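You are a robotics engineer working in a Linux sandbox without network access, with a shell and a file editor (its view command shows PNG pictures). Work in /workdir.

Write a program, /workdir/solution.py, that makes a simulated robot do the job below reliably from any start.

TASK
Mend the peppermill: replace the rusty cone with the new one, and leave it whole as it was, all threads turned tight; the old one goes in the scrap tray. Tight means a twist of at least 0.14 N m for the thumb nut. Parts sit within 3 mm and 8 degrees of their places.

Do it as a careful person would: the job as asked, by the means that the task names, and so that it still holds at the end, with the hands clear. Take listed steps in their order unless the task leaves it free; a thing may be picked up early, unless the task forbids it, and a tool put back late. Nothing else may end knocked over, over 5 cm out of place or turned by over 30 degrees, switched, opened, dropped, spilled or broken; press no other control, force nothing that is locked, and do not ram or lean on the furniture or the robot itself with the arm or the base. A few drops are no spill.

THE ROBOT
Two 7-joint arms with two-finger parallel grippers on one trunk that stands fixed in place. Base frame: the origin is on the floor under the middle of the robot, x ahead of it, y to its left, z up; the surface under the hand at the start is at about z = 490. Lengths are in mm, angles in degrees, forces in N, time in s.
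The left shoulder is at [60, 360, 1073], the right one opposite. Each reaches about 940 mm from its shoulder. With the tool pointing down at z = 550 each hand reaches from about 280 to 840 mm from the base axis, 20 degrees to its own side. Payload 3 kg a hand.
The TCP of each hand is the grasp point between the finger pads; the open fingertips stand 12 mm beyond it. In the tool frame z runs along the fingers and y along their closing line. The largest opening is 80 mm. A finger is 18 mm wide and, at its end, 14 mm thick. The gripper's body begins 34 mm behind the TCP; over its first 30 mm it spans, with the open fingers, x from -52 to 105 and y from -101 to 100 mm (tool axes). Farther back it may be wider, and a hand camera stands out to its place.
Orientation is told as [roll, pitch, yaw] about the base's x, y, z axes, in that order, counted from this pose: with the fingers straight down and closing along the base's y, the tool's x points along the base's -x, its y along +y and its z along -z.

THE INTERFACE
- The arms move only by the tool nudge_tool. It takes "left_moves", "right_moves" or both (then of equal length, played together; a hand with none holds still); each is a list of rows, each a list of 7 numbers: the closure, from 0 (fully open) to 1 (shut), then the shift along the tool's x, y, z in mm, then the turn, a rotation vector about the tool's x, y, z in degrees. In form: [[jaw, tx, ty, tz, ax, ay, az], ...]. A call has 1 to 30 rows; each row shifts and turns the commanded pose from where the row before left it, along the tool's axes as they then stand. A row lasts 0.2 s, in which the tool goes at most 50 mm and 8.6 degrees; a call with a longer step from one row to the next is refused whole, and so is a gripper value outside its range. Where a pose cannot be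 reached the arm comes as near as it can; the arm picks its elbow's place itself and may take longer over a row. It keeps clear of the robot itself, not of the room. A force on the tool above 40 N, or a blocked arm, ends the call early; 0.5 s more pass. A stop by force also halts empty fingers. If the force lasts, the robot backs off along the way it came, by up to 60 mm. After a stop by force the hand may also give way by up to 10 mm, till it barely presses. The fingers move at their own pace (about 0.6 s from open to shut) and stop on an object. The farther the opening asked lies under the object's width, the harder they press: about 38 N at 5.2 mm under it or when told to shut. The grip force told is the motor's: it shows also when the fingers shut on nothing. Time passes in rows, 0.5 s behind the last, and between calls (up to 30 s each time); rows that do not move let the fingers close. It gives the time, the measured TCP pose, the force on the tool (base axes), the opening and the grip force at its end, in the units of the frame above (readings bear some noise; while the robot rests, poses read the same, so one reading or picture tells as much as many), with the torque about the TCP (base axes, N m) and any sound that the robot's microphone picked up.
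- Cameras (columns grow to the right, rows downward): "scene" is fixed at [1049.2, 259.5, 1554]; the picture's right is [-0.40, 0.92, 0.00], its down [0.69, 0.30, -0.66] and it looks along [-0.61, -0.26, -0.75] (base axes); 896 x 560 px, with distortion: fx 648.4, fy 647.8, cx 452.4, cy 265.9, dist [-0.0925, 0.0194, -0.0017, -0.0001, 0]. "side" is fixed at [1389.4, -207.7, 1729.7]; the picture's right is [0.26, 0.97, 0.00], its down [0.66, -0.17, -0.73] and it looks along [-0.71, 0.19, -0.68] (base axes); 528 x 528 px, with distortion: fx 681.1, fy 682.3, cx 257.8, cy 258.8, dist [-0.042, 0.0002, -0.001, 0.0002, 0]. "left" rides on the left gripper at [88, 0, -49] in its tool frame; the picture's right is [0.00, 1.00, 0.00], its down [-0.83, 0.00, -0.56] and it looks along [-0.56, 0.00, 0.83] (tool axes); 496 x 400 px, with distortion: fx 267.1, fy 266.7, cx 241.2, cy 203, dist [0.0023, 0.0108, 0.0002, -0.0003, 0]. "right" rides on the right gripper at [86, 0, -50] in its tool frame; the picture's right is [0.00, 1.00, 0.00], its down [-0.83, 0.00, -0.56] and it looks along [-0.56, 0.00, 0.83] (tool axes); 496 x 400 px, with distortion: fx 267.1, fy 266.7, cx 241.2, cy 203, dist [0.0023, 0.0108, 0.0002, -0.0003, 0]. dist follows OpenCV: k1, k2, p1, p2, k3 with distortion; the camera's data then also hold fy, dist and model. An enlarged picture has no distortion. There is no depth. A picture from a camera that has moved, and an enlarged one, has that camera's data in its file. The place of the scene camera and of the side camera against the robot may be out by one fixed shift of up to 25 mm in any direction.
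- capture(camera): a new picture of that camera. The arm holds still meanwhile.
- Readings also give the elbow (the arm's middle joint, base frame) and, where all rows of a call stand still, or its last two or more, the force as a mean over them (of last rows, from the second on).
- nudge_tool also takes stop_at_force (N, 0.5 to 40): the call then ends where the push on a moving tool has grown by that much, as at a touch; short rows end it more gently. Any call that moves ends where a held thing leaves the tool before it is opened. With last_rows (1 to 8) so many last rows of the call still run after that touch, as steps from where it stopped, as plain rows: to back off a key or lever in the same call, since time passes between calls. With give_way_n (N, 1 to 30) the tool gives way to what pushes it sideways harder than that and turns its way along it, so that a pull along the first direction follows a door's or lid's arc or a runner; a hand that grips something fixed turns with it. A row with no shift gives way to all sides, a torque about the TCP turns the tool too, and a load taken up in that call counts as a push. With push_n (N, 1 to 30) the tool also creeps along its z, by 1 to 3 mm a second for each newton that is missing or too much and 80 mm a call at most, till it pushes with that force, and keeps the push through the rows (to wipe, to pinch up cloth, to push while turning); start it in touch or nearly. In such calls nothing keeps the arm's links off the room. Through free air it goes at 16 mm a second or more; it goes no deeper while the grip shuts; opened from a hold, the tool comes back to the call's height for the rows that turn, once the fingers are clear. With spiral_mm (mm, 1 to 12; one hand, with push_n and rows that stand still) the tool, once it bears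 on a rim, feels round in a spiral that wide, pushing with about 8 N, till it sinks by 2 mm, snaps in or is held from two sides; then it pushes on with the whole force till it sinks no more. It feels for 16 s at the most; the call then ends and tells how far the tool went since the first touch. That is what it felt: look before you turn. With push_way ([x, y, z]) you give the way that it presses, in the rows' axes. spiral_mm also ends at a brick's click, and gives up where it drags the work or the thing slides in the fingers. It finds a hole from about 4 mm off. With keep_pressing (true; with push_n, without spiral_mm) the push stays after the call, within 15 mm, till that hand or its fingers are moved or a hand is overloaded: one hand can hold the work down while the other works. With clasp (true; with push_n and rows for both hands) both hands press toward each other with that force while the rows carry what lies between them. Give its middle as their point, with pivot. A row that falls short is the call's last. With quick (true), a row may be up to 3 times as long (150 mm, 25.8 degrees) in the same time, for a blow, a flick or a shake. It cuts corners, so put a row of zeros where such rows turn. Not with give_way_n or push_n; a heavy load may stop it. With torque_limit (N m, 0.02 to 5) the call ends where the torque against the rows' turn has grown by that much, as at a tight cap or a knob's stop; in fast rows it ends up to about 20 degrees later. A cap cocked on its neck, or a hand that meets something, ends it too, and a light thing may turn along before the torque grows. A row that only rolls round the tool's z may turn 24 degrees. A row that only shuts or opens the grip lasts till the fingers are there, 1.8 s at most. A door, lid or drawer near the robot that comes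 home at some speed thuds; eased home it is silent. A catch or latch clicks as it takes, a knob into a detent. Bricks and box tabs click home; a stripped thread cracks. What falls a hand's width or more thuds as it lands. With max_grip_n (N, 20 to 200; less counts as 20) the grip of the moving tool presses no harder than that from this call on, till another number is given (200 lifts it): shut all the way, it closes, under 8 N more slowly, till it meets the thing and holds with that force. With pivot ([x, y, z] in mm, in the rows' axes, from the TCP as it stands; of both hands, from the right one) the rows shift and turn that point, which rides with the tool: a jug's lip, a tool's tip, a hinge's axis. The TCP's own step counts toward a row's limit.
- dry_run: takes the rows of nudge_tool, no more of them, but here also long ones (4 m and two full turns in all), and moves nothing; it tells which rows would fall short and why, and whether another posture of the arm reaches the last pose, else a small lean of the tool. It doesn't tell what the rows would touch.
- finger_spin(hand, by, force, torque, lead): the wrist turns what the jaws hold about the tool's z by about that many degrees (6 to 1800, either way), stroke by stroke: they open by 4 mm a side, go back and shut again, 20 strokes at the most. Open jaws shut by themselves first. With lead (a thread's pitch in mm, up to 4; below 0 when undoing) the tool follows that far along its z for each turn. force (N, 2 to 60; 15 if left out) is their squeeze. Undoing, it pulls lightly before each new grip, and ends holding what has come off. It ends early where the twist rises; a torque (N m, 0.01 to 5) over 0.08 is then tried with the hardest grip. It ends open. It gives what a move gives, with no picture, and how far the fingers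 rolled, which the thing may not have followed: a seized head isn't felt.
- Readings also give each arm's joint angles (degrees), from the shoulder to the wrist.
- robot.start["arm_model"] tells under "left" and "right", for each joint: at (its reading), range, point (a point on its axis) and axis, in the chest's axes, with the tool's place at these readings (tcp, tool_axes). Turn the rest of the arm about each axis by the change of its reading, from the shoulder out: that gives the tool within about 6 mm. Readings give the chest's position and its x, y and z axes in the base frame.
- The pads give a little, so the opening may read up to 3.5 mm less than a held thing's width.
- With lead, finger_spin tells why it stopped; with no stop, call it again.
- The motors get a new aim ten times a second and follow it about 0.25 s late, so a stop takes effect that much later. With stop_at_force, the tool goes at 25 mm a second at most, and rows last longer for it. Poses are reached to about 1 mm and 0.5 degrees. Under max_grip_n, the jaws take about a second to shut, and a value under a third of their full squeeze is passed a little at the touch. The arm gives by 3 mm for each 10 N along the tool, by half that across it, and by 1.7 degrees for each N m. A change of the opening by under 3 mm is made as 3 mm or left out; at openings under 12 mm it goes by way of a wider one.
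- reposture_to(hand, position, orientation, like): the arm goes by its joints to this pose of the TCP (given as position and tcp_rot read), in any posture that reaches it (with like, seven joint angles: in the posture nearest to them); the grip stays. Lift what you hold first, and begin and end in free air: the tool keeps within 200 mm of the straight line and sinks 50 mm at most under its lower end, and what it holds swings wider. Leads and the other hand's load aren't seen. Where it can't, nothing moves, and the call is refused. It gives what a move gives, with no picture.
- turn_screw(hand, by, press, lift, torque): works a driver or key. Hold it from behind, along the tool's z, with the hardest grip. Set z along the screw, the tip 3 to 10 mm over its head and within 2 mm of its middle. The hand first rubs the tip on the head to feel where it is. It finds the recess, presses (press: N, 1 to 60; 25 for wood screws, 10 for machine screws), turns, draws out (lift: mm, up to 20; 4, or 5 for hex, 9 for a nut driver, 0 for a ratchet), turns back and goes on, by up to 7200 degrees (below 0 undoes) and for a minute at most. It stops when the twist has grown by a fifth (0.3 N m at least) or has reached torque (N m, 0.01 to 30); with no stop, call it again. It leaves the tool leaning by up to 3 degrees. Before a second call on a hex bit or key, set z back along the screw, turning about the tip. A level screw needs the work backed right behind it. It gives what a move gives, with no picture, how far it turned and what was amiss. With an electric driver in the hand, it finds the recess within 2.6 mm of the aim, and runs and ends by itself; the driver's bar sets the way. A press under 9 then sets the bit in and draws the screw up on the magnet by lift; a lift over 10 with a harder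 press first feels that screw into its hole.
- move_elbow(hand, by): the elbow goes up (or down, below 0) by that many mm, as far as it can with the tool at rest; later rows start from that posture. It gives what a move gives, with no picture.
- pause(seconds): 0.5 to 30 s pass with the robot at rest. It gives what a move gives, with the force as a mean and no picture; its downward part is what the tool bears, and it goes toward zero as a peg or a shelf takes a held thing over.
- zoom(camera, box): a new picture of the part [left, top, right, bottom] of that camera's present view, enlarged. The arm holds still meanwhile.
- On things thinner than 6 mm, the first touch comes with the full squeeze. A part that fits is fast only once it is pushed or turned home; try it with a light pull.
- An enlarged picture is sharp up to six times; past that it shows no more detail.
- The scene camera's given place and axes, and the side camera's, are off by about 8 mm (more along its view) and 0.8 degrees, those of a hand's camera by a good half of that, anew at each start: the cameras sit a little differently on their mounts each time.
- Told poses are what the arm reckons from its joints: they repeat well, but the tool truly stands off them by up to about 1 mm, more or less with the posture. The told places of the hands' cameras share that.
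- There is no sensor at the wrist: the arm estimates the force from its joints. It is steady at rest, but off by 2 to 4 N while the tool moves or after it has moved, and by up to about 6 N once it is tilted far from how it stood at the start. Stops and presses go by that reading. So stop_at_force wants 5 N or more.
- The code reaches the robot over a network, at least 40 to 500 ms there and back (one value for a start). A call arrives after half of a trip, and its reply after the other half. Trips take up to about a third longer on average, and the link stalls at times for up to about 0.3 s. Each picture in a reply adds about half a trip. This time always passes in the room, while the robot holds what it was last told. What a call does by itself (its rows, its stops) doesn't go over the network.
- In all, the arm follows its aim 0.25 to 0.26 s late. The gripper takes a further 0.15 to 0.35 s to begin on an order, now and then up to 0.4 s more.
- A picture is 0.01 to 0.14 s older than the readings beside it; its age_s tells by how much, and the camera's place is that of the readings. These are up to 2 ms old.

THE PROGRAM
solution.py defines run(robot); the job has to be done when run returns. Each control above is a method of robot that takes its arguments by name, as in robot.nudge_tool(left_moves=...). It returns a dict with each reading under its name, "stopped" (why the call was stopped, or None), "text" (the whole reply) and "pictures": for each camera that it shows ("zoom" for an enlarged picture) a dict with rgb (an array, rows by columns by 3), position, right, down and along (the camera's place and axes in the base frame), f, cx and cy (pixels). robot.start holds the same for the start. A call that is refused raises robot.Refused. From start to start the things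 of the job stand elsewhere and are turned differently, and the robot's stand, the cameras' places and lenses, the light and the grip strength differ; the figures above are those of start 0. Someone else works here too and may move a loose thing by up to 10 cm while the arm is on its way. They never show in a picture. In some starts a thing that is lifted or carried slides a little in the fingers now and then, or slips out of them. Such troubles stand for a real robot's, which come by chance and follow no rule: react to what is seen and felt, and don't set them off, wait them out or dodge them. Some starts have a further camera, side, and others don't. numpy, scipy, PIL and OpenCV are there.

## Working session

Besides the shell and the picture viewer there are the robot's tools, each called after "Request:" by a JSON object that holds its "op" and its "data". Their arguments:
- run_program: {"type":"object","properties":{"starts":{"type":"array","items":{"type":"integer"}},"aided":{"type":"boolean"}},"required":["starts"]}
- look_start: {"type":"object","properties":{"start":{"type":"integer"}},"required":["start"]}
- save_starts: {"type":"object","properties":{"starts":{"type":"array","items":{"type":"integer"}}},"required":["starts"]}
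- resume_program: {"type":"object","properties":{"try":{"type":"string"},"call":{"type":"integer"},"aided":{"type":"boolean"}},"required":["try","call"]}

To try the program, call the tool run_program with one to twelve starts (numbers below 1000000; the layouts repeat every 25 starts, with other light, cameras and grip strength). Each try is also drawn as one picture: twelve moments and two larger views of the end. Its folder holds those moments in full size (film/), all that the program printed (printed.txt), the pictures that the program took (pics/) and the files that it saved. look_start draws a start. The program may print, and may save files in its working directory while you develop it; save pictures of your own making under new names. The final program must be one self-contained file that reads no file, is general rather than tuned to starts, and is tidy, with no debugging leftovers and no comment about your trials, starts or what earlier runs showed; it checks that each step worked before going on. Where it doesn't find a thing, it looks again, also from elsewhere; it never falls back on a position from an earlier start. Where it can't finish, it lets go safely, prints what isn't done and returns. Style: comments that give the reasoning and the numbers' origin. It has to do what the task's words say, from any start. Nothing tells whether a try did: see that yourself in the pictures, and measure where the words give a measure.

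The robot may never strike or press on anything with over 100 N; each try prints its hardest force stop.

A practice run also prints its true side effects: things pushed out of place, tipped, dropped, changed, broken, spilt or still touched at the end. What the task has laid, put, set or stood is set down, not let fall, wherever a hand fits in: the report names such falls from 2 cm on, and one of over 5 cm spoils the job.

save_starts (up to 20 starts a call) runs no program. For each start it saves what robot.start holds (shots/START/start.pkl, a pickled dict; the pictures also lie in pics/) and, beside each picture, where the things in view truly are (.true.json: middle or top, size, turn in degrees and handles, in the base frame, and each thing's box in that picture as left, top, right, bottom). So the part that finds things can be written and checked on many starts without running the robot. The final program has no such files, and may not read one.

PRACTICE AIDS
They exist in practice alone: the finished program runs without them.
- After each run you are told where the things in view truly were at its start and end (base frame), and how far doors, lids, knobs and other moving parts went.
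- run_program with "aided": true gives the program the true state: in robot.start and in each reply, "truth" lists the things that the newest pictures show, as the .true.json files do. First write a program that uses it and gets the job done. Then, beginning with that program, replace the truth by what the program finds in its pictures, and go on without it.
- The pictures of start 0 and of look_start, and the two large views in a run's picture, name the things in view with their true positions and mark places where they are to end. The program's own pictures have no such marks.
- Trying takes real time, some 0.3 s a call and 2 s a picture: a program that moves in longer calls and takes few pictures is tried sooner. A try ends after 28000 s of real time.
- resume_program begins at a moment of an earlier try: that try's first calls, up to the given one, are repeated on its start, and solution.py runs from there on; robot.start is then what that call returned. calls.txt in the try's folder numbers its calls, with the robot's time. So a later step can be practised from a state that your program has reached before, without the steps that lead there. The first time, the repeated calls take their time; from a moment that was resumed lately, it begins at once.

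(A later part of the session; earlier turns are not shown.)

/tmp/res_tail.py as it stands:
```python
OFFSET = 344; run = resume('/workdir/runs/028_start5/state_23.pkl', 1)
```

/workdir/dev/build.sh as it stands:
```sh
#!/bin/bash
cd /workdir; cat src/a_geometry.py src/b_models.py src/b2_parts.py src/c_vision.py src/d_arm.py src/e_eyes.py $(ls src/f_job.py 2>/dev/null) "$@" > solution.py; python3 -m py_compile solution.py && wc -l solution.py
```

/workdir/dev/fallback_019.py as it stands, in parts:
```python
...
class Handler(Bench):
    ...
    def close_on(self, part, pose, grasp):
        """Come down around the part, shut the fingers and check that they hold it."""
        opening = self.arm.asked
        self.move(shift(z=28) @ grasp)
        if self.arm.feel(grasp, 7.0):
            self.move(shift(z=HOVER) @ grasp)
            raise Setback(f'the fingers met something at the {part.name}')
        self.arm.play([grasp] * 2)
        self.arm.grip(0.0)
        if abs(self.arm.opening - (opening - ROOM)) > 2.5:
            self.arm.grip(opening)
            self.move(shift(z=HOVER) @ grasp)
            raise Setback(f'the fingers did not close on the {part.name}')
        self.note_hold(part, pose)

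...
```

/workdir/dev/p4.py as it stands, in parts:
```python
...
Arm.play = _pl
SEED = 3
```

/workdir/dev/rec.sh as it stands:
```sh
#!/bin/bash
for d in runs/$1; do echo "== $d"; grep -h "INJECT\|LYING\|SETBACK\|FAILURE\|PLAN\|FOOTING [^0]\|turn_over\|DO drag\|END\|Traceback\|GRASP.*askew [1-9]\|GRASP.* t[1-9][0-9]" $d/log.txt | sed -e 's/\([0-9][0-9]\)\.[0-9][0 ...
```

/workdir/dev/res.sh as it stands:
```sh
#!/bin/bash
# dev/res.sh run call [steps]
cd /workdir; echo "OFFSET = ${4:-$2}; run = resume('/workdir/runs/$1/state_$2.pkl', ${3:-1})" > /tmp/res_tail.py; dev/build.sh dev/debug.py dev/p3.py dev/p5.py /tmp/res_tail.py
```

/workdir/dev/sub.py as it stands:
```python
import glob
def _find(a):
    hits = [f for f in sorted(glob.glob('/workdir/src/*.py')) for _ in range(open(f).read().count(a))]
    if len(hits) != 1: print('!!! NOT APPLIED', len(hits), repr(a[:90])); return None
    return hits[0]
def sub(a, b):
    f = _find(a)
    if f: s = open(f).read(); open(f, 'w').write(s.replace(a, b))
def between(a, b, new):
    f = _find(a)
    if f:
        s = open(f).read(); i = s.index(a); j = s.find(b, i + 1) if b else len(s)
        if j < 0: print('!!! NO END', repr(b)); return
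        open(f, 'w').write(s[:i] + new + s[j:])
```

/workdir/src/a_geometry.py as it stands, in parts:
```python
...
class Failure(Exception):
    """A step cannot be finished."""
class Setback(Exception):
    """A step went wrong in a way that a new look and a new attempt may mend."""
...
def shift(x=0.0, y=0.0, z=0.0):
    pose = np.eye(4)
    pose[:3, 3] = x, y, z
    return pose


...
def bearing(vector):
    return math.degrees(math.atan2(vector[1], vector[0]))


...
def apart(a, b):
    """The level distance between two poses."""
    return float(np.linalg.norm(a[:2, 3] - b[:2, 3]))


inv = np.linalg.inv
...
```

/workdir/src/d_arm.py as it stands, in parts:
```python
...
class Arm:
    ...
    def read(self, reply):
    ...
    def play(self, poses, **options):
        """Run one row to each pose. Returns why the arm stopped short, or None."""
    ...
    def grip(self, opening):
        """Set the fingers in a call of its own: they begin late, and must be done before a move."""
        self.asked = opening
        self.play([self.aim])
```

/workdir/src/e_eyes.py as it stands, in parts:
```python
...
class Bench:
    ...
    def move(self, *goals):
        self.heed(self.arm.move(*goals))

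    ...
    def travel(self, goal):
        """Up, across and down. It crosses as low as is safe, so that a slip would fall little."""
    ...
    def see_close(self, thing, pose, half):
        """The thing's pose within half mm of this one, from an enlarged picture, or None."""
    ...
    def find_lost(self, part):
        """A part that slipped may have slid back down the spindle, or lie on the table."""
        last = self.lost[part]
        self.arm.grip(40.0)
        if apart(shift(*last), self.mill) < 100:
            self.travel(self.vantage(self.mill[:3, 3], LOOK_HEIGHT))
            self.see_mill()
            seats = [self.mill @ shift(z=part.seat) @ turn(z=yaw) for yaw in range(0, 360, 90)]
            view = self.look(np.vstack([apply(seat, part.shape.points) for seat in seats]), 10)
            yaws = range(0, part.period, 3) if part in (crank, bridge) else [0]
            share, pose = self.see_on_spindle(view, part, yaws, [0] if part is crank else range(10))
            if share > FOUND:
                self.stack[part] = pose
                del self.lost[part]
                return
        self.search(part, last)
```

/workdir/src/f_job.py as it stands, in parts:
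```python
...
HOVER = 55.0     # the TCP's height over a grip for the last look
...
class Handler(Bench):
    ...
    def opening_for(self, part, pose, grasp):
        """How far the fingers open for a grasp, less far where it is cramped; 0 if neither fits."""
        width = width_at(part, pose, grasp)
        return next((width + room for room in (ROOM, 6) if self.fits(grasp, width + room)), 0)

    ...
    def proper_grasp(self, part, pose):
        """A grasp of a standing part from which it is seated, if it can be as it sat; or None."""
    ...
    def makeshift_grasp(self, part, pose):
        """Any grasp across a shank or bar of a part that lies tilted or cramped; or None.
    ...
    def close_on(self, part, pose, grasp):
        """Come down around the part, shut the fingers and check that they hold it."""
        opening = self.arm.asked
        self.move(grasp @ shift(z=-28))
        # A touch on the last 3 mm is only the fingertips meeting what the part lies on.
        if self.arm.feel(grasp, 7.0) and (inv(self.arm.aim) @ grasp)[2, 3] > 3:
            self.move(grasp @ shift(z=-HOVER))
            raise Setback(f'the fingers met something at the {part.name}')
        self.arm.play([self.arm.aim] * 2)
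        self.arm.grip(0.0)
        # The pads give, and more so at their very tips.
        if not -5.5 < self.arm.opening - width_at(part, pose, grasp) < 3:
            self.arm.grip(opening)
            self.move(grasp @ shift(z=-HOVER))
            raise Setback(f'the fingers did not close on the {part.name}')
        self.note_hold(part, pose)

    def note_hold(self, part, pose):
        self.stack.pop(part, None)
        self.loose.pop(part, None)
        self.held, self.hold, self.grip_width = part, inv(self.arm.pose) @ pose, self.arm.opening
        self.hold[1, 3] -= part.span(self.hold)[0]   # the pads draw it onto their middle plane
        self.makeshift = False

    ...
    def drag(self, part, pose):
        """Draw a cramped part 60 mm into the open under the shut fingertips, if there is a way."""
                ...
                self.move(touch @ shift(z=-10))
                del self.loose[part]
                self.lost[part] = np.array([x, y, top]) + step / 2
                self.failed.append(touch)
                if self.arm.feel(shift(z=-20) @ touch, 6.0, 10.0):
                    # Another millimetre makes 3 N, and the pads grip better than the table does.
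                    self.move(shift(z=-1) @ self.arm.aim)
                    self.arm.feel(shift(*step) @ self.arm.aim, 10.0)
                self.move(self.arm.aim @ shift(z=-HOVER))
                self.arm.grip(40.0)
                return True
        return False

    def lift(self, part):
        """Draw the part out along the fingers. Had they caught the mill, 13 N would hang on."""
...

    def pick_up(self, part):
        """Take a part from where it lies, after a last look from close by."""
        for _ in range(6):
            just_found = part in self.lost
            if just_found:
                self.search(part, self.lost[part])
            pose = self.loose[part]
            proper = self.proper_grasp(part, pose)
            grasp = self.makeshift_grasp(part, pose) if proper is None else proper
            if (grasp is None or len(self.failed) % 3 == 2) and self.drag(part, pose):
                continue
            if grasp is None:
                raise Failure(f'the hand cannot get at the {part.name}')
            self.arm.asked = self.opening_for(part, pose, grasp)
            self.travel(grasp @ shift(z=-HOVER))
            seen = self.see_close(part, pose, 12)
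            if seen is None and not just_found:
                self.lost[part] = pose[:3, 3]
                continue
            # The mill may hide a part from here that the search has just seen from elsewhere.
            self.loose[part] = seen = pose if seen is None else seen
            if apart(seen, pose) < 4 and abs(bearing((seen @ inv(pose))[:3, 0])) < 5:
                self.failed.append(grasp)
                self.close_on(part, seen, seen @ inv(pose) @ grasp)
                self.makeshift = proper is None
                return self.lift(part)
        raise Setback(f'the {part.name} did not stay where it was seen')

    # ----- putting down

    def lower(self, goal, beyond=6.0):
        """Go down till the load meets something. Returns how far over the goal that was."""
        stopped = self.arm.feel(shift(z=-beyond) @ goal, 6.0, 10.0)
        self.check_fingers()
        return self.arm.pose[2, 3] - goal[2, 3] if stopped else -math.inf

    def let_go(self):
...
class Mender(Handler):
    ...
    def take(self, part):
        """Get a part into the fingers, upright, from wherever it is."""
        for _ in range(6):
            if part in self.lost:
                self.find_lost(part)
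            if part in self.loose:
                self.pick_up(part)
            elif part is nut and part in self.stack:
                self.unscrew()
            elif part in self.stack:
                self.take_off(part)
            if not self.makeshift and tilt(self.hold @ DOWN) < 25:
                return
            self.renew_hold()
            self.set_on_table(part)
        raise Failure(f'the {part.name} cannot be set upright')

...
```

Request:
{"op": "resume_program", "data": {"try": "028_start5", "call": 344, "aided": true}}

```text
start 5: the program ran to its end; ended at 870 s after 12 calls; force stops 0; side effects: none; picture: runs/029_start5/film.png
truly, at the start (base frame, mm): peppermill middle [805.0, 150.0, 866.0], turned -110.0 degrees; new cone middle [724.0, 280.0, 806.0], turned -92.0 degrees; mill bridge middle [810.0, 149.0, 908.0], turned -110.0 degrees; setting wheel middle [810.0, 149.0, 921.0], turned -110.0 degrees; mill crank middle [796.0, 111.0, 946.0], turned -110.0 degrees; thumb nut middle [810.0, 149.0, 951.0], turned -110.0 degrees; rusty cone middle [810.0, 149.0, 894.0], turned -110.0 degrees; scrap tray top [677.0, -27.0, 788.0], turned -92.0 degrees; scrap tray middle [677.0, -27.0, 795.0], turned -92.0 degrees
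truly, at the end (base frame, mm): peppermill middle [811.0, 148.0, 866.0], turned -109.0 degrees; new cone middle [816.0, 146.0, 894.0], turned -87.0 degrees; mill bridge middle [816.0, 146.0, 908.0], turned 71.0 degrees; setting wheel middle [815.0, 146.0, 921.0], turned -130.0 degrees; mill crank middle [802.0, 108.0, 944.0], turned -109.0 degrees; thumb nut middle [791.0, 147.0, 899.0], turned 72.0 degrees; rusty cone middle [677.0, -27.0, 810.0], turned -110.0 degrees; scrap tray top [677.0, -27.0, 788.0], turned -92.0 degrees
Trying again: the fingers did not close on the thumb nut.
Stopped the hand cannot get at the thumb nut
```

```bash
cd /workdir && dev/rec.sh '029_*' 190 | grep -v "score 0\.[0-2]\|score -"; grep -v RESID runs/029_start5/log.txt | sed -n '/GRASP/,$p' | cut -c1-170 | head -22
```

```text
== runs/029_start5
344|0 PLAN proper_grasp none 0.0
344|0 PLAN makeshift_grasp ok 70.4
347|819 GRASP thumb nut [793 151 904 y-93.3 t114.3] tool [ 787 155 914 -194 -23 -14] askew 98 truth [783, 151, 899] tilt 114 off [0.3 0.4 1.2]
353|829 SETBACK the fingers did not close on the thumb nut
353|829 PLAN proper_grasp none 0.0
353|829 PLAN makeshift_grasp none 75.9
353|829 DO drag thumb nut
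353|829 FAILURE the hand cannot get at the thumb nut
356|870 END rss 117 cpu 147 real 199
347|819 GRASP thumb nut [793.51 151.05 904.77 y-93.3 t114.3] tool [ 787.62  155.47  914.05 -194.93  -23.14  -14.33] askew 98 truth [783.0, 151.0, 899.0] tilt 114 off [0.3
348|821  N4  [780.5, 166.6, 939.9] [19.3, 19.4, 168.3] F [0.2, 1.2, 0.6] Tz -0.1 o 33.0 0.1 
349|823  N7 {'stop_at_force': 7.0} [786.8, 155.3, 915.8] [19.2, 19.4, 168.3] F [1.4, -0.9, 2.1] Tz -0.03 o 32.9 0.1 ['stopped in row 7 (left hand): TOUCH']
350|824  N2  [786.8, 155.3, 915.8] [19.3, 19.4, 168.3] F [1.3, -0.8, 2.1] Tz -0.04 o 32.9 0.0 
351|826  N1  [786.7, 157.1, 921.6] [19.4, 19.7, 168.3] F [-3.1, 3.1, 12.5] Tz -0.18 o 0.0 29.4 
352|827  N1  [786.3, 156.3, 921.7] [19.4, 19.7, 168.3] F [1.5, -3.6, 2.7] Tz -0.01 o 32.6 0.2 
353|829  N5  [774.3, 176.8, 962.6] [19.4, 19.7, 168.3] F [1.9, 0.5, -1.1] Tz 0.04 o 33.0 0.1 
353|829 SETBACK the fingers did not close on the thumb nut
353|829 DO pick_up thumb nut
353|829 PLAN proper_grasp none 0.0
353|829 PLAN makeshift_grasp none 75.9
353|829 DO drag thumb nut
353|829 FAILURE the hand cannot get at the thumb nut
353|829 STEP unload
354|860  N1  [774.4, 176.8, 962.6] [19.4, 19.7, 168.3] F [1.9, 0.6, -1.3] Tz 0.03 o 47.0 0.0 
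355|867  N30  [633.2, 321.1, 1192.8] [0.0, -8.5, -59.0] F [1.0, -1.2, 0.5] Tz 0.0 o 47.0 0.1 
356|870  N11  [571.5, 383.1, 1193.8] [0.0, 0.1, 0.0] F [0.0, -1.3, 2.8] Tz 0.17 o 47.0 0.0 
356|870 END rss 117 cpu 147 real 199
```

```bash
cd /workdir && cat > /tmp/ed.py <<'EOF'
exec(open('/workdir/dev/sub.py').read())
sub('''        self.arm.play([self.arm.aim] * 2)
        self.arm.grip(0.0)''','''        self.arm.play([grasp] * 2)
        self.arm.grip(0.0)''')
between('''    def pick_up(self, part):''','''    # ----- putting down''','''    def pick_up(self, part):
        """Take a part from where it lies, after a last look from close by."""
        for _ in range(8):
            just_found = part in self.lost
            if just_found:
                self.find_lost(part)
            if part not in self.loose:
                return
            pose = self.loose[part]
            proper = self.proper_grasp(part, pose)
            grasp = self.makeshift_grasp(part, pose) if proper is None else proper
            if (grasp is None or len(self.failed) % 3 == 2) and self.drag(part, pose):
                continue
            if grasp is None and not self.failed:
                raise Failure(f'the hand cannot get at the {part.name}')
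            if grasp is None:   # only the grasps that have failed before are left
                self.failed = []
                continue
            self.arm.asked = self.opening_for(part, pose, grasp)
            self.travel(grasp @ shift(z=-HOVER))
            seen = self.see_close(part, pose, 12)
            if seen is None and not just_found:
                self.lost[part] = pose[:3, 3]
                continue
            # The mill may hide a part from here that the search has just seen from elsewhere.
            self.loose[part] = seen = pose if seen is None else seen
            if apart(seen, pose) < 4 and abs(bearing((seen @ inv(pose))[:3, 0])) < 5:
                # Unless the grasp succeeds, the fingers may have pushed the part anywhere.
                self.failed.append(grasp)
                self.lost[part] = seen[:3, 3]
                self.close_on(part, seen, seen @ inv(pose) @ grasp)
                self.makeshift = proper is None
                return self.lift(part)
        raise Setback(f'the {part.name} did not stay where it was seen')

''')
sub('''        self.stack.pop(part, None)
        self.loose.pop(part, None)
''','''        for known in self.stack, self.loose, self.lost:
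            known.pop(part, None)
''')
sub('''        last = self.lost[part]
        self.arm.grip(40.0)
''','''        last = self.lost[part]
        self.loose.pop(part, None)
        self.arm.grip(40.0)
''')
sub('''            if part in self.lost:
                self.find_lost(part)
            if part in self.loose:
                self.pick_up(part)
            elif part is nut and part in self.stack:
''','''            if part in self.lost or part in self.loose:
                self.pick_up(part)
            if part is nut and part in self.stack:
''')
sub('''                self.move(self.arm.aim @ shift(z=-HOVER))
                self.arm.grip(40.0)
''','''                self.move(self.arm.aim @ shift(z=-HOVER))
''')
EOF
python3 /tmp/ed.py; dev/res.sh 026_start14 129
```

```text
2073 solution.py
```

Request:
{"op": "resume_program", "data": {"try": "026_start14", "call": 129, "aided": true}}

```text
start 14: the program ran to its end; ended at 338 s after 31 calls; force stops 0; side effects: none; picture: runs/030_start14/film.png
truly, at the start (base frame, mm): peppermill middle [688.0, -26.0, 866.0], turned -76.0 degrees; new cone middle [727.0, 105.0, 806.0], turned -108.0 degrees; mill bridge middle [693.0, -25.0, 908.0], turned -76.0 degrees; setting wheel middle [693.0, -25.0, 921.0], turned -76.0 degrees; mill crank middle [702.0, -64.0, 946.0], turned -76.0 degrees; thumb nut middle [693.0, -25.0, 951.0], turned -76.0 degrees; rusty cone middle [693.0, -25.0, 894.0], turned -76.0 degrees; scrap tray top [676.0, -188.0, 788.0], turned -85.0 degrees; scrap tray middle [676.0, -188.0, 795.0], turned -85.0 degrees
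truly, at the end (base frame, mm): peppermill middle [687.0, -26.0, 866.0], turned -76.0 degrees; new cone middle [727.0, 105.0, 806.0], turned -108.0 degrees; mill bridge middle [691.0, -25.0, 908.0], turned -76.0 degrees; setting wheel middle [691.0, -25.0, 921.0], turned -75.0 degrees; mill crank middle [476.0, 87.0, 789.0], turned -179.0 degrees; thumb nut middle [530.0, 8.0, 781.0], turned -162.0 degrees; rusty cone middle [691.0, -25.0, 894.0], turned -76.0 degrees; scrap tray top [676.0, -188.0, 788.0], turned -85.0 degrees
resumed steps done
```

```bash
cd /workdir && dev/rec.sh '030_*' 190 | grep -v "score 0\.[0-2]\|score -"; grep "CONTACT\|see_close" runs/030_start14/log.txt; dev/res.sh 026_start3 98
```

```text
== runs/030_start14
129|0 PLAN proper_grasp none 0.0
129|0 PLAN makeshift_grasp ok 3.1
131|280 GRASP crank [560 27 784 y-131.7 t88.4] tool [529. -53 789 -40 14 -7.18] askew 84 truth [551, -13, 782] tilt 88 off [-2.5 -2.3 2.2]
137|288 FOOTING 36
160|338 END rss 131 cpu 7 real 158
131|280 SEE see_close CRANK 0.50 [560.05 27.62 784.20 y-131.7 t88.4] 0.7s
140|298 CONTACT -inf
144|307 SEE see_close CRANK 0.79 [518.39 84.20 771.33 y-177.8 t2.2] 0.6s
146|310 SEE see_close CRANK 0.81 [518.14 84.00 771.25 y-177.8 t2.0] 0.7s
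155|325 CONTACT 0.16
2073 solution.py
```

Request:
{"op": "resume_program", "data": {"try": "026_start3", "call": 98, "aided": true}}

```text
start 3: the program ran to its end; ended at 311 s after 30 calls; force stops 0; side effects: none; picture: runs/031_start3/film.png
truly, at the start (base frame, mm): peppermill middle [763.0, 182.0, 866.0], turned -95.0 degrees; new cone middle [743.0, 315.0, 806.0], turned 7.0 degrees; mill bridge middle [767.0, 181.0, 908.0], turned -95.0 degrees; setting wheel middle [767.0, 181.0, 921.0], turned -95.0 degrees; mill crank middle [763.0, 141.0, 946.0], turned -95.0 degrees; thumb nut middle [767.0, 181.0, 951.0], turned -95.0 degrees; rusty cone middle [767.0, 181.0, 894.0], turned -95.0 degrees; scrap tray top [685.0, -24.0, 788.0], turned -89.0 degrees; scrap tray middle [685.0, -24.0, 795.0], turned -89.0 degrees
truly, at the end (base frame, mm): peppermill middle [763.0, 181.0, 866.0], turned -95.0 degrees; new cone middle [743.0, 315.0, 806.0], turned 7.0 degrees; mill bridge middle [767.0, 180.0, 908.0], turned -95.0 degrees; setting wheel middle [767.0, 181.0, 921.0], turned -96.0 degrees; mill crank middle [763.0, 140.0, 944.0], turned -95.0 degrees; thumb nut middle [560.0, 213.0, 781.0], turned 167.0 degrees; rusty cone middle [767.0, 181.0, 894.0], turned -95.0 degrees; scrap tray top [685.0, -24.0, 788.0], turned -89.0 degrees
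resumed steps done
```

```bash
cd /workdir && dev/rec.sh '031_*' 190 | grep -v "score 0\.[0-2]\|score -"; grep "CONTACT\|see_close" runs/031_start3/log.txt
```

```text
== runs/031_start3
98|0 PLAN proper_grasp none 0.2
98|0 PLAN makeshift_grasp ok 8.8
100|244 GRASP thumb nut [669 198 784 y80.1 t0.2] tool [669 198 800 -9.94 -4.88 -27] askew 28 truth [670, 199, 795] tilt 0 off [-0.7 -0.2 0.4]
128|311 END rss 123 cpu 11 real 165
100|244 SEE see_close NUT 0.91 [669.34 198.81 784.27 y80.1 t0.2] 0.1s
109|262 CONTACT -0.27
113|271 SEE see_close NUT 0.92 [560.29 212.75 770.13 y80.5 t0.1] 0.1s
123|296 CONTACT -0.07
```

```bash
cd /workdir; sed -i 's/SEED = 3/SEED = 4/' dev/p4.py; dev/build.sh dev/debug.py dev/p3.py dev/p4.py dev/p5.py
```

```text
2096 solution.py
```

Request:
{"op": "run_program", "data": {"starts": [1,4,6,9,10,11], "aided": true}}

```text
start 1: the program ran to its end; ended at 998 s after 422 calls; force stops 1, the hardest at 40 N; side effects: mill cone old was dropped, not set down; picture: runs/032_start1/film.png
truly, at the start (base frame, mm): peppermill middle [759.0, 104.0, 866.0], turned -114.0 degrees; new cone middle [765.0, 272.0, 806.0], turned -56.0 degrees; mill bridge middle [763.0, 102.0, 908.0], turned -114.0 degrees; setting wheel middle [763.0, 102.0, 921.0], turned -114.0 degrees; mill crank middle [747.0, 65.0, 946.0], turned -114.0 degrees; thumb nut middle [763.0, 102.0, 951.0], turned -114.0 degrees; rusty cone middle [763.0, 102.0, 894.0], turned -114.0 degrees; scrap tray top [729.0, -72.0, 788.0], turned -90.0 degrees
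truly, at the end (base frame, mm): peppermill middle [759.0, 104.0, 866.0], turned -114.0 degrees; new cone middle [764.0, 103.0, 894.0], turned -56.0 degrees; mill bridge middle [764.0, 103.0, 908.0], turned -114.0 degrees; setting wheel middle [764.0, 102.0, 921.0], turned -117.0 degrees; mill crank middle [745.0, 67.0, 945.0], turned -118.0 degrees; thumb nut middle [763.0, 102.0, 951.0], turned -112.0 degrees; rusty cone middle [729.0, -72.0, 810.0], turned -115.0 degrees; scrap tray top [729.0, -72.0, 788.0], turned -90.0 degrees
Trying again: the crank slipped out of the fingers.
Trying again: the bridge slipped out of the fingers.
Trying again: the rusty cone slipped out of the fingers.
Trying again: the bridge slipped out of the fingers.
The mill is mended.

start 4: the program ran to its end; ended at 775 s after 319 calls; force stops 0; side effects: none; picture: runs/032_start4/film.png
truly, at the start (base frame, mm): peppermill middle [792.0, 163.0, 866.0], turned -89.0 degrees; new cone middle [829.0, 389.0, 782.0], turned -2.0 degrees; mill bridge middle [796.0, 164.0, 908.0], turned -89.0 degrees; setting wheel middle [796.0, 164.0, 921.0], turned -89.0 degrees; mill crank middle [797.0, 123.0, 945.0], turned -89.0 degrees; thumb nut middle [796.0, 164.0, 951.0], turned -89.0 degrees; rusty cone middle [796.0, 164.0, 894.0], turned -89.0 degrees; scrap tray top [775.0, -28.0, 788.0], turned -90.0 degrees; scrap tray middle [775.0, -28.0, 795.0], turned -90.0 degrees
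truly, at the end (base frame, mm): peppermill middle [791.0, 162.0, 866.0], turned -89.0 degrees; new cone middle [547.0, 101.0, 792.0], turned -46.0 degrees; mill bridge middle [796.0, 161.0, 908.0], turned -89.0 degrees; setting wheel middle [769.0, 154.0, 896.0], turned -81.0 degrees; mill crank middle [578.0, 231.0, 789.0], turned -132.0 degrees; thumb nut middle [654.0, 194.0, 781.0], turned 116.0 degrees; rusty cone middle [796.0, 162.0, 894.0], turned -88.0 degrees; scrap tray top [775.0, -28.0, 788.0], turned -90.0 degrees
Trying again: the rusty cone slipped out of the fingers.
Trying again: the new cone slipped out of the fingers.
Trying again: the new cone slipped out of the fingers.
Trying again: the setting wheel slipped out of the fingers.
Stopped: the hand cannot get at the setting wheel. Not done: put on the setting wheel, put on the crank, screw the thumb nut on tight.

start 6: the program ran to its end; ended at 872 s after 380 calls; force stops 0; side effects: mill bridge was dropped, not set down; mill nut was dropped, not set down; picture: runs/032_start6/film.png
truly, at the start (base frame, mm): peppermill middle [762.0, 12.0, 866.0], turned -74.0 degrees; new cone middle [799.0, 134.0, 806.0], turned -72.0 degrees; mill bridge middle [766.0, 14.0, 908.0], turned -74.0 degrees; setting wheel middle [766.0, 14.0, 921.0], turned -73.0 degrees; mill crank middle [778.0, -25.0, 945.0], turned -73.0 degrees; thumb nut middle [766.0, 14.0, 951.0], turned -74.0 degrees; rusty cone middle [766.0, 14.0, 894.0], turned -74.0 degrees; scrap tray top [742.0, -129.0, 788.0], turned -84.0 degrees
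truly, at the end (base frame, mm): peppermill middle [761.0, 13.0, 866.0], turned -74.0 degrees; new cone middle [766.0, 14.0, 894.0], turned -72.0 degrees; mill bridge middle [766.0, 15.0, 908.0], turned 106.0 degrees; setting wheel middle [766.0, 14.0, 921.0], turned -74.0 degrees; mill crank middle [777.0, -25.0, 944.0], turned -74.0 degrees; thumb nut middle [621.0, 86.0, 781.0], turned -140.0 degrees; rusty cone middle [716.0, -131.0, 810.0], turned -75.0 degrees; scrap tray top [742.0, -129.0, 788.0], turned -84.0 degrees
Trying again: the thumb nut slipped out of the fingers.
Trying again: the bridge slipped out of the fingers.
Trying again: the bridge slipped out of the fingers.
Trying again: the bridge slipped out of the fingers.
Trying again: the thumb nut did not meet the spindle.
Trying again: the thumb nut did not meet the spindle.
Trying again: the thumb nut did not meet the spindle.
Trying again: the thumb nut did not meet the spindle.
Trying again: the thumb nut did not meet the spindle.
Trying again: the thumb nut did not meet the spindle.
Stopped: six attempts failed. Not done: screw the thumb nut on tight.
Trying again: the thumb nut slipped out of the fingers.

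start 9: the program ran to its end; ended at 691 s after 346 calls; force stops 0; side effects: none; picture: runs/032_start9/film.png
truly, at the start (base frame, mm): peppermill middle [781.0, 122.0, 866.0], turned -118.0 degrees; new cone middle [733.0, 256.0, 806.0], turned 140.0 degrees; mill bridge middle [785.0, 120.0, 908.0], turned -118.0 degrees; setting wheel middle [785.0, 120.0, 921.0], turned -118.0 degrees; mill crank middle [767.0, 84.0, 946.0], turned -118.0 degrees; thumb nut middle [785.0, 120.0, 951.0], turned -118.0 degrees; rusty cone middle [785.0, 120.0, 894.0], turned -118.0 degrees; scrap tray top [696.0, -58.0, 788.0], turned -86.0 degrees; scrap tray middle [696.0, -58.0, 795.0], turned -86.0 degrees
truly, at the end (base frame, mm): peppermill middle [780.0, 122.0, 866.0], turned -118.0 degrees; new cone middle [785.0, 120.0, 894.0], turned 131.0 degrees; mill bridge middle [785.0, 120.0, 908.0], turned -118.0 degrees; setting wheel middle [784.0, 120.0, 921.0], turned 98.0 degrees; mill crank middle [764.0, 85.0, 945.0], turned -121.0 degrees; thumb nut middle [784.0, 120.0, 951.0], turned 8.0 degrees; rusty cone middle [696.0, -59.0, 810.0], turned -124.0 degrees; scrap tray top [696.0, -58.0, 788.0], turned -86.0 degrees
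Trying again: the crank slipped out of the fingers.
Trying again: the setting wheel slipped out of the fingers.
The mill is mended.

start 10: the program ran to its end; ended at 472 s after 194 calls; force stops 0; side effects: none; picture: runs/032_start10/film.png
truly, at the start (base frame, mm): peppermill middle [731.0, 78.0, 866.0], turned -92.0 degrees; new cone middle [741.0, 366.0, 782.0], turned 141.0 degrees; mill bridge middle [736.0, 78.0, 908.0], turned -92.0 degrees; setting wheel middle [736.0, 78.0, 921.0], turned -92.0 degrees; mill crank middle [734.0, 38.0, 946.0], turned -92.0 degrees; thumb nut middle [736.0, 78.0, 951.0], turned -92.0 degrees; rusty cone middle [736.0, 78.0, 894.0], turned -92.0 degrees; scrap tray top [678.0, -46.0, 788.0], turned -92.0 degrees; scrap tray middle [678.0, -46.0, 795.0], turned -92.0 degrees
truly, at the end (base frame, mm): peppermill middle [732.0, 79.0, 866.0], turned -92.0 degrees; new cone middle [741.0, 366.0, 782.0], turned 141.0 degrees; mill bridge middle [737.0, 78.0, 908.0], turned -92.0 degrees; setting wheel middle [736.0, 78.0, 921.0], turned -92.0 degrees; mill crank middle [736.0, 38.0, 944.0], turned -90.0 degrees; thumb nut middle [532.0, -3.0, 783.0], turned 0.0 degrees; rusty cone middle [736.0, 79.0, 894.0], turned -92.0 degrees; scrap tray top [678.0, -46.0, 788.0], turned -92.0 degrees
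Trying again: the thumb nut slipped out of the fingers.
Trying again: the hands met.
Trying again: the hands met.
Trying again: the hands met.
Trying again: the hands met.
Trying again: the hands met.
Stopped: six attempts failed. Not done: take off the thumb nut, take off the crank, take off the setting wheel, take off the bridge, put the rusty cone in the tray, put on the new cone, put on the bridge, put on the setting wheel, put on the crank, screw the thumb nut on tight.
Trying again: the hands met.
Trying again: the hands met.
Trying again: the hands met.
Trying again: the hands met.
Trying again: the hands met.
Trying again: the hands met.

start 11: the program ran to its end; ended at 1184 s after 449 calls; force stops 0; side effects: mill crank was dropped, not set down; mill cone was dropped, not set down; mill bridge was dropped, not set down; mill wheel was dropped, not set down; picture: runs/032_start11/film.png
truly, at the start (base frame, mm): peppermill middle [750.0, 95.0, 866.0], turned -102.0 degrees; new cone middle [668.0, 279.0, 806.0], turned 152.0 degrees; mill bridge middle [754.0, 94.0, 908.0], turned -102.0 degrees; setting wheel middle [754.0, 94.0, 921.0], turned -102.0 degrees; mill crank middle [746.0, 55.0, 946.0], turned -102.0 degrees; thumb nut middle [754.0, 94.0, 951.0], turned -102.0 degrees; rusty cone middle [754.0, 94.0, 894.0], turned -102.0 degrees; scrap tray top [633.0, -89.0, 788.0], turned -90.0 degrees; scrap tray middle [633.0, -89.0, 795.0], turned -90.0 degrees
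truly, at the end (base frame, mm): peppermill middle [747.0, 97.0, 866.0], turned -101.0 degrees; new cone middle [543.0, 19.0, 782.0], turned -176.0 degrees; mill bridge middle [529.0, 334.0, 776.0], turned 179.0 degrees; setting wheel middle [499.0, -1.0, 775.0], turned -104.0 degrees; mill crank middle [498.0, 194.0, 789.0], turned 68.0 degrees; thumb nut middle [515.0, 78.0, 781.0], turned -71.0 degrees; rusty cone middle [632.0, -89.0, 810.0], turned -102.0 degrees; scrap tray top [633.0, -89.0, 788.0], turned -90.0 degrees
Trying again: the crank slipped out of the fingers.
Trying again: the setting wheel slipped out of the fingers.
Trying again: the bridge slipped out of the fingers.
Trying again: the new cone slipped out of the fingers.
Trying again: the hands met.
Trying again: the hands met.
Trying again: the hands met.
Trying again: the hands met.
Trying again: the hands met.
Stopped: six attempts failed. Not done: put on the new cone, put on the bridge, put on the setting wheel, put on the crank, screw the thumb nut on tight.
Trying again: the hands met.
Trying again: the hands met.
Trying again: the hands met.
Trying again: the hands met.
Trying again: the hands met.
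Trying again: the hands met.
```

```bash
cd /workdir; for r in 4 6 10 11; do dev/rec.sh "032_start$r" 175 | grep -v "score 0\.[0-2]\|score -\|scrap tray\|proper_grasp none\|makeshift_grasp ok\|hands met\|turn_over\|FOOTING None\|did not meet the spindle"; done; grep -h "40 N\|stopped.*force on the tool is\|too" runs/032_start1/log.txt | cut -c1-300 | head -3
```

```text
== runs/032_start4
32|69 LYING new cone at [813. 388. 793.] score 0.52 [828 367 787 y178.4 t103.6] gap 0.0 truth [829, 389, 782] tilt 104 off [-0.2 -0.2 0.5] 10s
36|87 LYING new cone at [829. 389. 782.] score 0.52 [828 367 787 y178.7 t103.4] gap 0.0 truth [829, 389, 782] tilt 104 off [ 0.3 -0.3 0.6] 14s
146|306 INJECT rusty cone 13 of 16 at [ -44 -190 138]
148|311 SETBACK the rusty cone slipped out of the fingers
159|343 LYING rusty cone at [775. -28. 803.] score 0.66 [751 -29 788 y-84.0 t0] gap 0.0 truth [751, -29, 810] tilt 0 off [ 0.3 -0.5 0.7] 17s
178|384 GRASP new cone [828 367 787 y178.4 t103.6] tool [829 405 786 88 -35 1. ] askew 68 truth [829, 389, 782] tilt 104 off [-0.2 0.3 0.6]
184|392 FOOTING 21
198|419 INJECT new cone 5 of 15 at [-230 -54 222]
200|423 SETBACK the new cone slipped out of the fingers
207|436 LYING new cone at [534. 110. 793.] score 0.52 [544 102 770 y96.0 t0] gap 0.0 truth [544, 102, 792] tilt 0 off [0.1 0.9 0.8] 11s
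214|453 INJECT new cone 1 of 15 at [-251 -59 160]
216|455 SETBACK the new cone slipped out of the fingers
223|469 LYING new cone at [540. 106. 793.] score 0.50 [546 101 770 y-24.0 t0] gap 0.0 truth [547, 101, 792] tilt 0 off [-0.6 0.3 0.8] 15s
227|486 LYING new cone at [546. 101. 793.] score 0.50 [546 101 770 y108.0 t0] gap 0.0 truth [547, 101, 792] tilt 0 off [-0.6 0.4 0.8] 15s
259|619 LYING new cone at [776. -28. 802.] score 0.65 [750 -28 789 y-12.1 t0] gap -0.3 truth [547, 101, 792] tilt 0 off [ 203.7 -129.5 19.3] 11s
301|698 INJECT setting wheel 23 of 27 at [ 0.01 0.15 190.3 ]
303|705 SETBACK the setting wheel slipped out of the fingers
317|737 LYING setting wheel at [766. 192. 897.] score 0.56 [766 153 893 y128.5 t37.1] gap -0.1 truth [769, 154, 896] tilt 143 off [0.8 0.2 1.3] 12s
317|737 PLAN makeshift_grasp none 28.4
317|737 DO drag setting wheel
317|737 FAILURE the hand cannot get at the setting wheel
319|774 END rss 185 cpu 169 real 557
== runs/032_start6
32|80 LYING new cone at [811. 127. 792.] score 0.57 [798 134 784 y132.0 t0] gap 0.0 truth [799, 134, 806] tilt 0 off [-0.4 0.3 0.5] 21s
89|202 INJECT thumb nut 3 of 21 at [-59 5.85 191]
91|206 SETBACK the thumb nut slipped out of the fingers
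101|224 LYING thumb nut at [729. 34. 896.] score 0.59 [716 18 919 y140.1 t179.5] gap -3.0 truth [716, 18, 913] tilt 0 off [ 0.3 0.7 -4.8] 8s
103|236 GRASP thumb nut [716 19 919 y144.1 t179.9] tool [716 19 914 -50 6.15 5.08] askew 172 truth [716, 18, 913] tilt 0 off [ 0.4 1.2 -4.8]
219|499 INJECT bridge 6 of 21 at [-195 139 191]
221|503 SETBACK the bridge slipped out of the fingers
228|516 LYING bridge at [570. 174. 793.] score 0.80 [551 167 770 y14.0 t0] gap 0.0 truth [552, 168, 776] tilt 0 off [-0.1 -0.1 1.4] 27s
235|548 INJECT bridge 9 of 21 at [-134. 96 191.3 ]
237|553 SETBACK the bridge slipped out of the fingers
244|567 LYING bridge at [647. 128. 793.] score 0.75 [634 109 783 y51.5 t15.6] gap 0.0 truth [633, 110, 788] tilt 15 off [-0.3 -0.4 1.6] 20s
247|595 GRASP bridge [634 110 782 y51.5 t14.8] tool [658 144 804 48 -12 -1.57] askew 20 truth [633, 110, 788] tilt 15 off [-0.2 0.3 1.1]
252|605 SETBACK the bridge slipped out of the fingers
259|621 LYING bridge at [648. 135. 793.] score 0.75 [639 119 784 y54.9 t18.2] gap 0.0 truth [637, 119, 790] tilt 18 off [ 0.1 -0. 1. ] 29s
262|647 GRASP bridge [639 119 784 y54.9 t17.5] tool [661 155 804 53 -1.39 -15] askew 4 truth [637, 119, 790] tilt 18 off [0.4 0.4 0.6]
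376|860 FAILURE six attempts failed
376|860 INJECT thumb nut 13 of 21 at [-155 14 176]
378|866 SETBACK the thumb nut slipped out of the fingers
380|872 END rss 207 cpu 102 real 606
== runs/032_start10
32|70 LYING new cone at [739. 339. 792.] score 0.58 [739 343 786 y176.9 t103.6] gap 0.0 truth [741, 366, 782] tilt 104 off [-0.6 -0.8 -0.5] 11s
89|173 INJECT thumb nut 1 of 21 at [-36 6.74 191]
91|176 SETBACK the thumb nut slipped out of the fingers
101|192 LYING thumb nut at [707. 109. 896.] score 0.76 [712 82 911 y-107.9 t144.1] gap -1.4 truth [706, 83, 903] tilt 145 off [-0.4 -0.7 -0.4] 9s
103|210 GRASP thumb nut [711 82 912 y-106.8 t145.2] tool [707 83 913 -3.82 -4.53 -45] askew 100 truth [706, 83, 903] tilt 145 off [-0.5 0. 0.1]
148|328 FAILURE six attempts failed
190|454 FAILURE six attempts failed
194|472 END rss 170 cpu 40 real 324
== runs/032_start11
32|71 LYING new cone at [667. 280. 792.] score 0.54 [667 278 784 y180.0 t0] gap 0.0 truth [668, 279, 806] tilt 0 off [-0.2 -1. 0.4] 20s
104|208 INJECT crank 23 of 36 at [-240 69 197.5 ]
106|216 SETBACK the crank slipped out of the fingers
113|229 LYING crank at [512. 167. 793.] score 0.59 [514 167 771 y108.9 t2.5] gap 0.0 truth [502, 206, 789] tilt 3 off [-0.2 -0.5 0.3] 40s
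115|259 GRASP crank [515 166 771 y109.1 t2.6] tool [489 243 798 -70 1.16 1.22] askew 4 truth [502, 206, 789] tilt 3 off [ 0.4 -0.9 0.3]
147|324 INJECT setting wheel 10 of 19 at [-252 -98 197.5 ]
149|330 SETBACK the setting wheel slipped out of the fingers
156|342 LYING setting wheel at [489. -7. 793.] score 0.65 [489 -8.03 770 y-164.3 t0] gap 0.0 truth [490, -7, 775] tilt 0 off [-0.2 -1. 0.5] 16s
177|386 INJECT bridge 6 of 24 at [-83 89 198.5 ]
179|391 SETBACK the bridge slipped out of the fingers
186|403 LYING bridge at [656. 138. 793.] score 0.50 [654 139 797 y69.0 t176.3] gap -0.9 truth [655, 140, 790] tilt 180 off [-0.1 -0.8 0.9] 19s
190|427 LYING bridge at [655. 139. 791.] score 0.52 [654 139 797 y69.0 t175.5] gap -0.7 truth [655, 140, 790] tilt 180 off [ 0.1 -0.9 1.3] 27s
190|427 PLAN makeshift_grasp none 25.5
190|427 DO drag bridge
203|487 LYING bridge at [602. 152. 793.] score 0.58 [602 153 797 y67.8 t179.5] gap -0.3 truth [602, 154, 790] tilt 180 off [-0. -0.8 0.7] 26s
205|514 GRASP bridge [601 153 796 y67.8 t179.6] tool [ 585 112 798 -112 44 -18] askew 132 truth [602, 154, 790] tilt 180 off [-0.3 -1. -0.2]
228|574 GRASP bridge [742 -209 770 y-0.5 t0.5] tool [ 698 -209 785 -0.5 -0.35 -28] askew 28 truth [740, -210, 776] tilt 0 off [2.1 0.1 0.6]
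234|583 FOOTING 3
277|662 INJECT new cone 8 of 14 at [-25 55 222.4 ]
279|666 SETBACK the new cone slipped out of the fingers
289|682 LYING new cone at [726. 233. 792.] score 0.45 [725 265 801 y-5.9 t103.1] gap 0.0 truth [723, 245, 796] tilt 104 off [-0.3 -0.5 0.4] 12s
293|699 LYING new cone at [723. 245. 796.] score 0.48 [725 265 801 y-6.5 t103.2] gap 0.0 truth [723, 245, 796] tilt 104 off [-0.1 -0.5 0.4] 14s
309|762 LYING new cone at [786. 120. 896.] score 0.30 [741 106 921 y46.2 t144.6] gap -2.6 truth [723, 245, 796] tilt 104 off [ 27.1 -147.6 107.4] 13s
325|829 LYING new cone at [775. 61. 896.] score 0.37 [798 39 894 y-88.6 t118.3] gap -1.0 truth [723, 245, 796] tilt 104 off [ 56. -205.8 88.4] 12s
329|846 LYING new cone at [779. 39. 884.] score 0.34 [791 38 902 y-88.8 t119.5] gap 0.2 truth [723, 245, 796] tilt 104 off [ 49.1 -205.9 95.3] 13s
337|880 LYING new cone at [ 840. -127. 792.] score 0.38 [816 -146 785 y-0.2 t65.1] gap 0.0 truth [723, 245, 796] tilt 104 off [ 93.5 -411.5 -1.3] 13s
341|897 LYING new cone at [ 817. -166. 795.] score 0.33 [813 -145 789 y-2.0 t69.7] gap 0.2 truth [723, 245, 796] tilt 104 off [ 90. -410.6 1.2] 12s
357|961 GRASP new cone [726 265 801 y-7.3 t103.6] tool [721 227 798 -97 -4.57 -1.04] askew 108 truth [723, 245, 796] tilt 104 off [ 0.4 -0.7 0.4]
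402|1058 FAILURE six attempts failed
444|1166 FAILURE six attempts failed
449|1184 END rss 193 cpu 272 real 884
97|214 GRASP crank [763.42 102.60 926.75 y-112.6 t0.0] tool [ 763.42  102.6   940.25 -112.59    0.      0.  ] askew 0 truth [747.0, 65.0, 944.0] tilt 4 off [1.2 0.9 2.7]
114|277 GRASP crank [603.36 214.47 771.21 y-157.8 t2.0] tool [ 602.93  214.29  784.7  -157.77    0.79   -1.8 ] askew 0 truth [566.0, 199.0, 789.0] tilt 3 off [-0.   0.2  0.8]
127|302 GRASP setting wheel [763.63 102.73 916.58 y66.0 t0.0] tool [ 763.63  102.73  930.08 -158.97    0.      0.  ] askew 0 truth [764.0, 102.0, 921.0] tilt 0 off [-0.4  0.7  0.6]
```

```bash
cd /workdir && for r in 10 11; do grep -v RESID runs/032_start$r/log.txt | awk '/DO turn_over/{n++} (n==1 && "'$r'"=="10") || (n==2 && "'$r'"=="11")' | cut -c1-230 | head -11; done; grep -v RESID runs/032_start1/log.txt | grep -n "stopped" | grep -v TOUCH | cut -c1-400; sed -n '/^103|236 GRASP/,/STEP park crank/p' runs/032_start6/log.txt | grep "SEE\|HOLD\|CONTACT\|DO\|GRASP" | cut -c1-150
```

```text
109|218 DO turn_over thumb nut
110|224  N25  [535.8, 0.3, 999.6] [0.0, -0.2, 90.1] F [0.4, -1.3, -1.8] Tz 0.04 o 25.2 40.9 
111|226  N5  [535.9, 0.6, 1000.0] [-0.1, 9.7, 89.9] F [0.5, -1.3, -1.8] Tz 0.01 o 25.2 41.0 
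112|226 SEE tight NUT 0.92 [535.77 0.97 995.53 y0.1 t89.6]
112|226 SEE see_hold NUT 0.92 [535.77 0.98 995.53 y0.1 t89.6] 0.6s
112|226 HOLD thumb nut [  13.12    0.27    6.55 -104.76  -80.69 -179.89] -> [  13.19    0.12    6.68 -104.43  -80.7  -179.57]
113|233  R30  [536.1, -45.1, 995.8] [-17.4, -89.8, 107.4] F [2.6, -2.0, 1.5] Tz 0.52 o 40.0 0.0 
114|235  R9 {'stop_at_force': 7.0} [537.1, -20.1, 995.0] [-4.1, -89.6, 93.9] F [3.2, -3.8, 0.7] Tz 0.51 o 39.8 0.0 ["stopped in row 9 (right hand): the force on the tool changed by as much as was asked (hand on the other arm); the
115|237  R6  [535.9, -129.7, 996.2] [-3.8, -89.6, 93.6] F [2.8, -1.9, 1.8] Tz 0.63 o 40.0 0.0 
115|237 SETBACK the hands met
116|244  R29  [400.4, -559.2, 1119.3] [-0.1, 0.1, 0.0] F [0.9, 0.9, 0.9] Tz -0.05 o 40.0 0.1 
363|969 DO turn_over new cone
364|973  N16  [551.5, 0.0, 1000.6] [-0.1, 0.1, -89.9] F [1.5, 1.2, 0.2] Tz -0.06 o 14.3 34.3 
365|975  N6  [551.0, 0.3, 1001.2] [0.1, -19.7, -89.7] F [-1.4, 0.8, 1.1] Tz 0.04 o 14.3 33.9 
366|975 SEE tight CONE 0.37 [550.37 38.09 993.68 y0.3 t88.9]
366|975 SEE see_hold CONE 0.33 [550.25 37.63 993.49 y0.6 t91.5] 0.2s
366|975 HOLD new cone [ -4.83  -0.54   8.7   90.34  71.56 179.66] -> [  -4.54   -0.47    8.67   89.78   71.42 -179.81]
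367|980  R19  [549.3, -35.1, 994.9] [88.9, -0.4, 0.5] F [7.0, 1.1, -1.9] Tz 0.45 o 27.4 0.1 
368|982  R8 {'stop_at_force': 7.0} [549.3, -17.0, 994.8] [88.9, -0.4, 0.5] F [6.7, 1.7, -1.5] Tz 0.49 o 27.4 0.1 ["stopped in row 6 (right hand): the force on the tool changed by as much as was asked (hand on the other arm); the c
369|984  R6  [550.2, -121.3, 997.0] [88.9, -0.4, 0.4] F [5.4, 1.8, -1.6] Tz 0.27 o 27.4 0.0 
369|984 SETBACK the hands met
370|988  R18  [398.7, -559.6, 1120.8] [0.0, 0.0, 0.0] F [0.0, 1.4, -0.4] Tz 0.03 o 27.4 0.1 
341:269|730  N8 {'stop_at_force': 6.0} [479.7, 116.5, 784.2] [0.1, -12.0, -75.7] F [0.1, -1.7, -0.5] Tz -0.13 o 21.4 38.6 ['stopped in row 8 (left hand): the force on the tool passed its limit at 40 N (the readings are from after the stop); the commanded pose is now the measured one']
103|236 GRASP thumb nut [716.44 19.16 919.37 y144.1 t179.9] tool [716.43  19.17 914.37 -50.94   6.15   5.08] askew 172 truth [716.0, 18.0, 913.0] tilt
109|246 SEE tight NUT 0.66 [718.40 16.39 947.43 y144.3 t179.5]
109|246 SEE see_hold NUT 0.68 [720.57 13.32 943.25 y143.9 t177.8] 0.5s
109|246 HOLD thumb nut [  -0.81    0.04    9.11 -165.05    8.03  179.67] -> [  -0.96    0.6     9.32 -164.81    8.49  179.53]
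109|246 DO set_on_table thumb nut
109|246 DO turn_over thumb nut
112|254 SEE tight NUT 0.66 [566.90 5.44 1000.34 y175.3 t91.4]
112|254 SEE see_hold NUT 0.68 [566.83 4.32 1001.28 y173.0 t92.0] 0.5s
112|254 HOLD thumb nut [  -0.96    0.6     9.32 -164.81    8.49  179.53] -> [  -1.2     0.79    9.19 -164.85    8.62  179.56]
118|275 DO set_on_table thumb nut
121|283 CONTACT 0.86
124|292 DO pick_up thumb nut
126|297 SEE see_close NUT 0.70 [609.91 34.41 771.52 y-105.0 t0.3] 0.1s
128|301 SEE see_close NUT 0.73 [609.66 33.75 772.23 y-105.0 t0.4] 0.1s
128|301 GRASP thumb nut [609.66 33.75 772.23 y-105.0 t0.4] tool [609.6   33.68 786.73  45.01   0.29  -0.26] askew 0 truth [606.0, 31.0, 781.0] tilt 18
134|310 SEE tight NUT 0.54 [609.77 33.25 800.73 y-105.0 t0.2]
134|310 SEE see_hold NUT 0.75 [606.61 29.80 805.07 y-105.0 t0.1] 0.3s
134|310 HOLD thumb nut [  0.71   0.02  -0.64 150.19   0.21   0.18] -> [  4.77   0.2   -5.02 150.23   0.52   0.32]
134|310 DO set_on_table thumb nut
137|319 CONTACT 2.74
```

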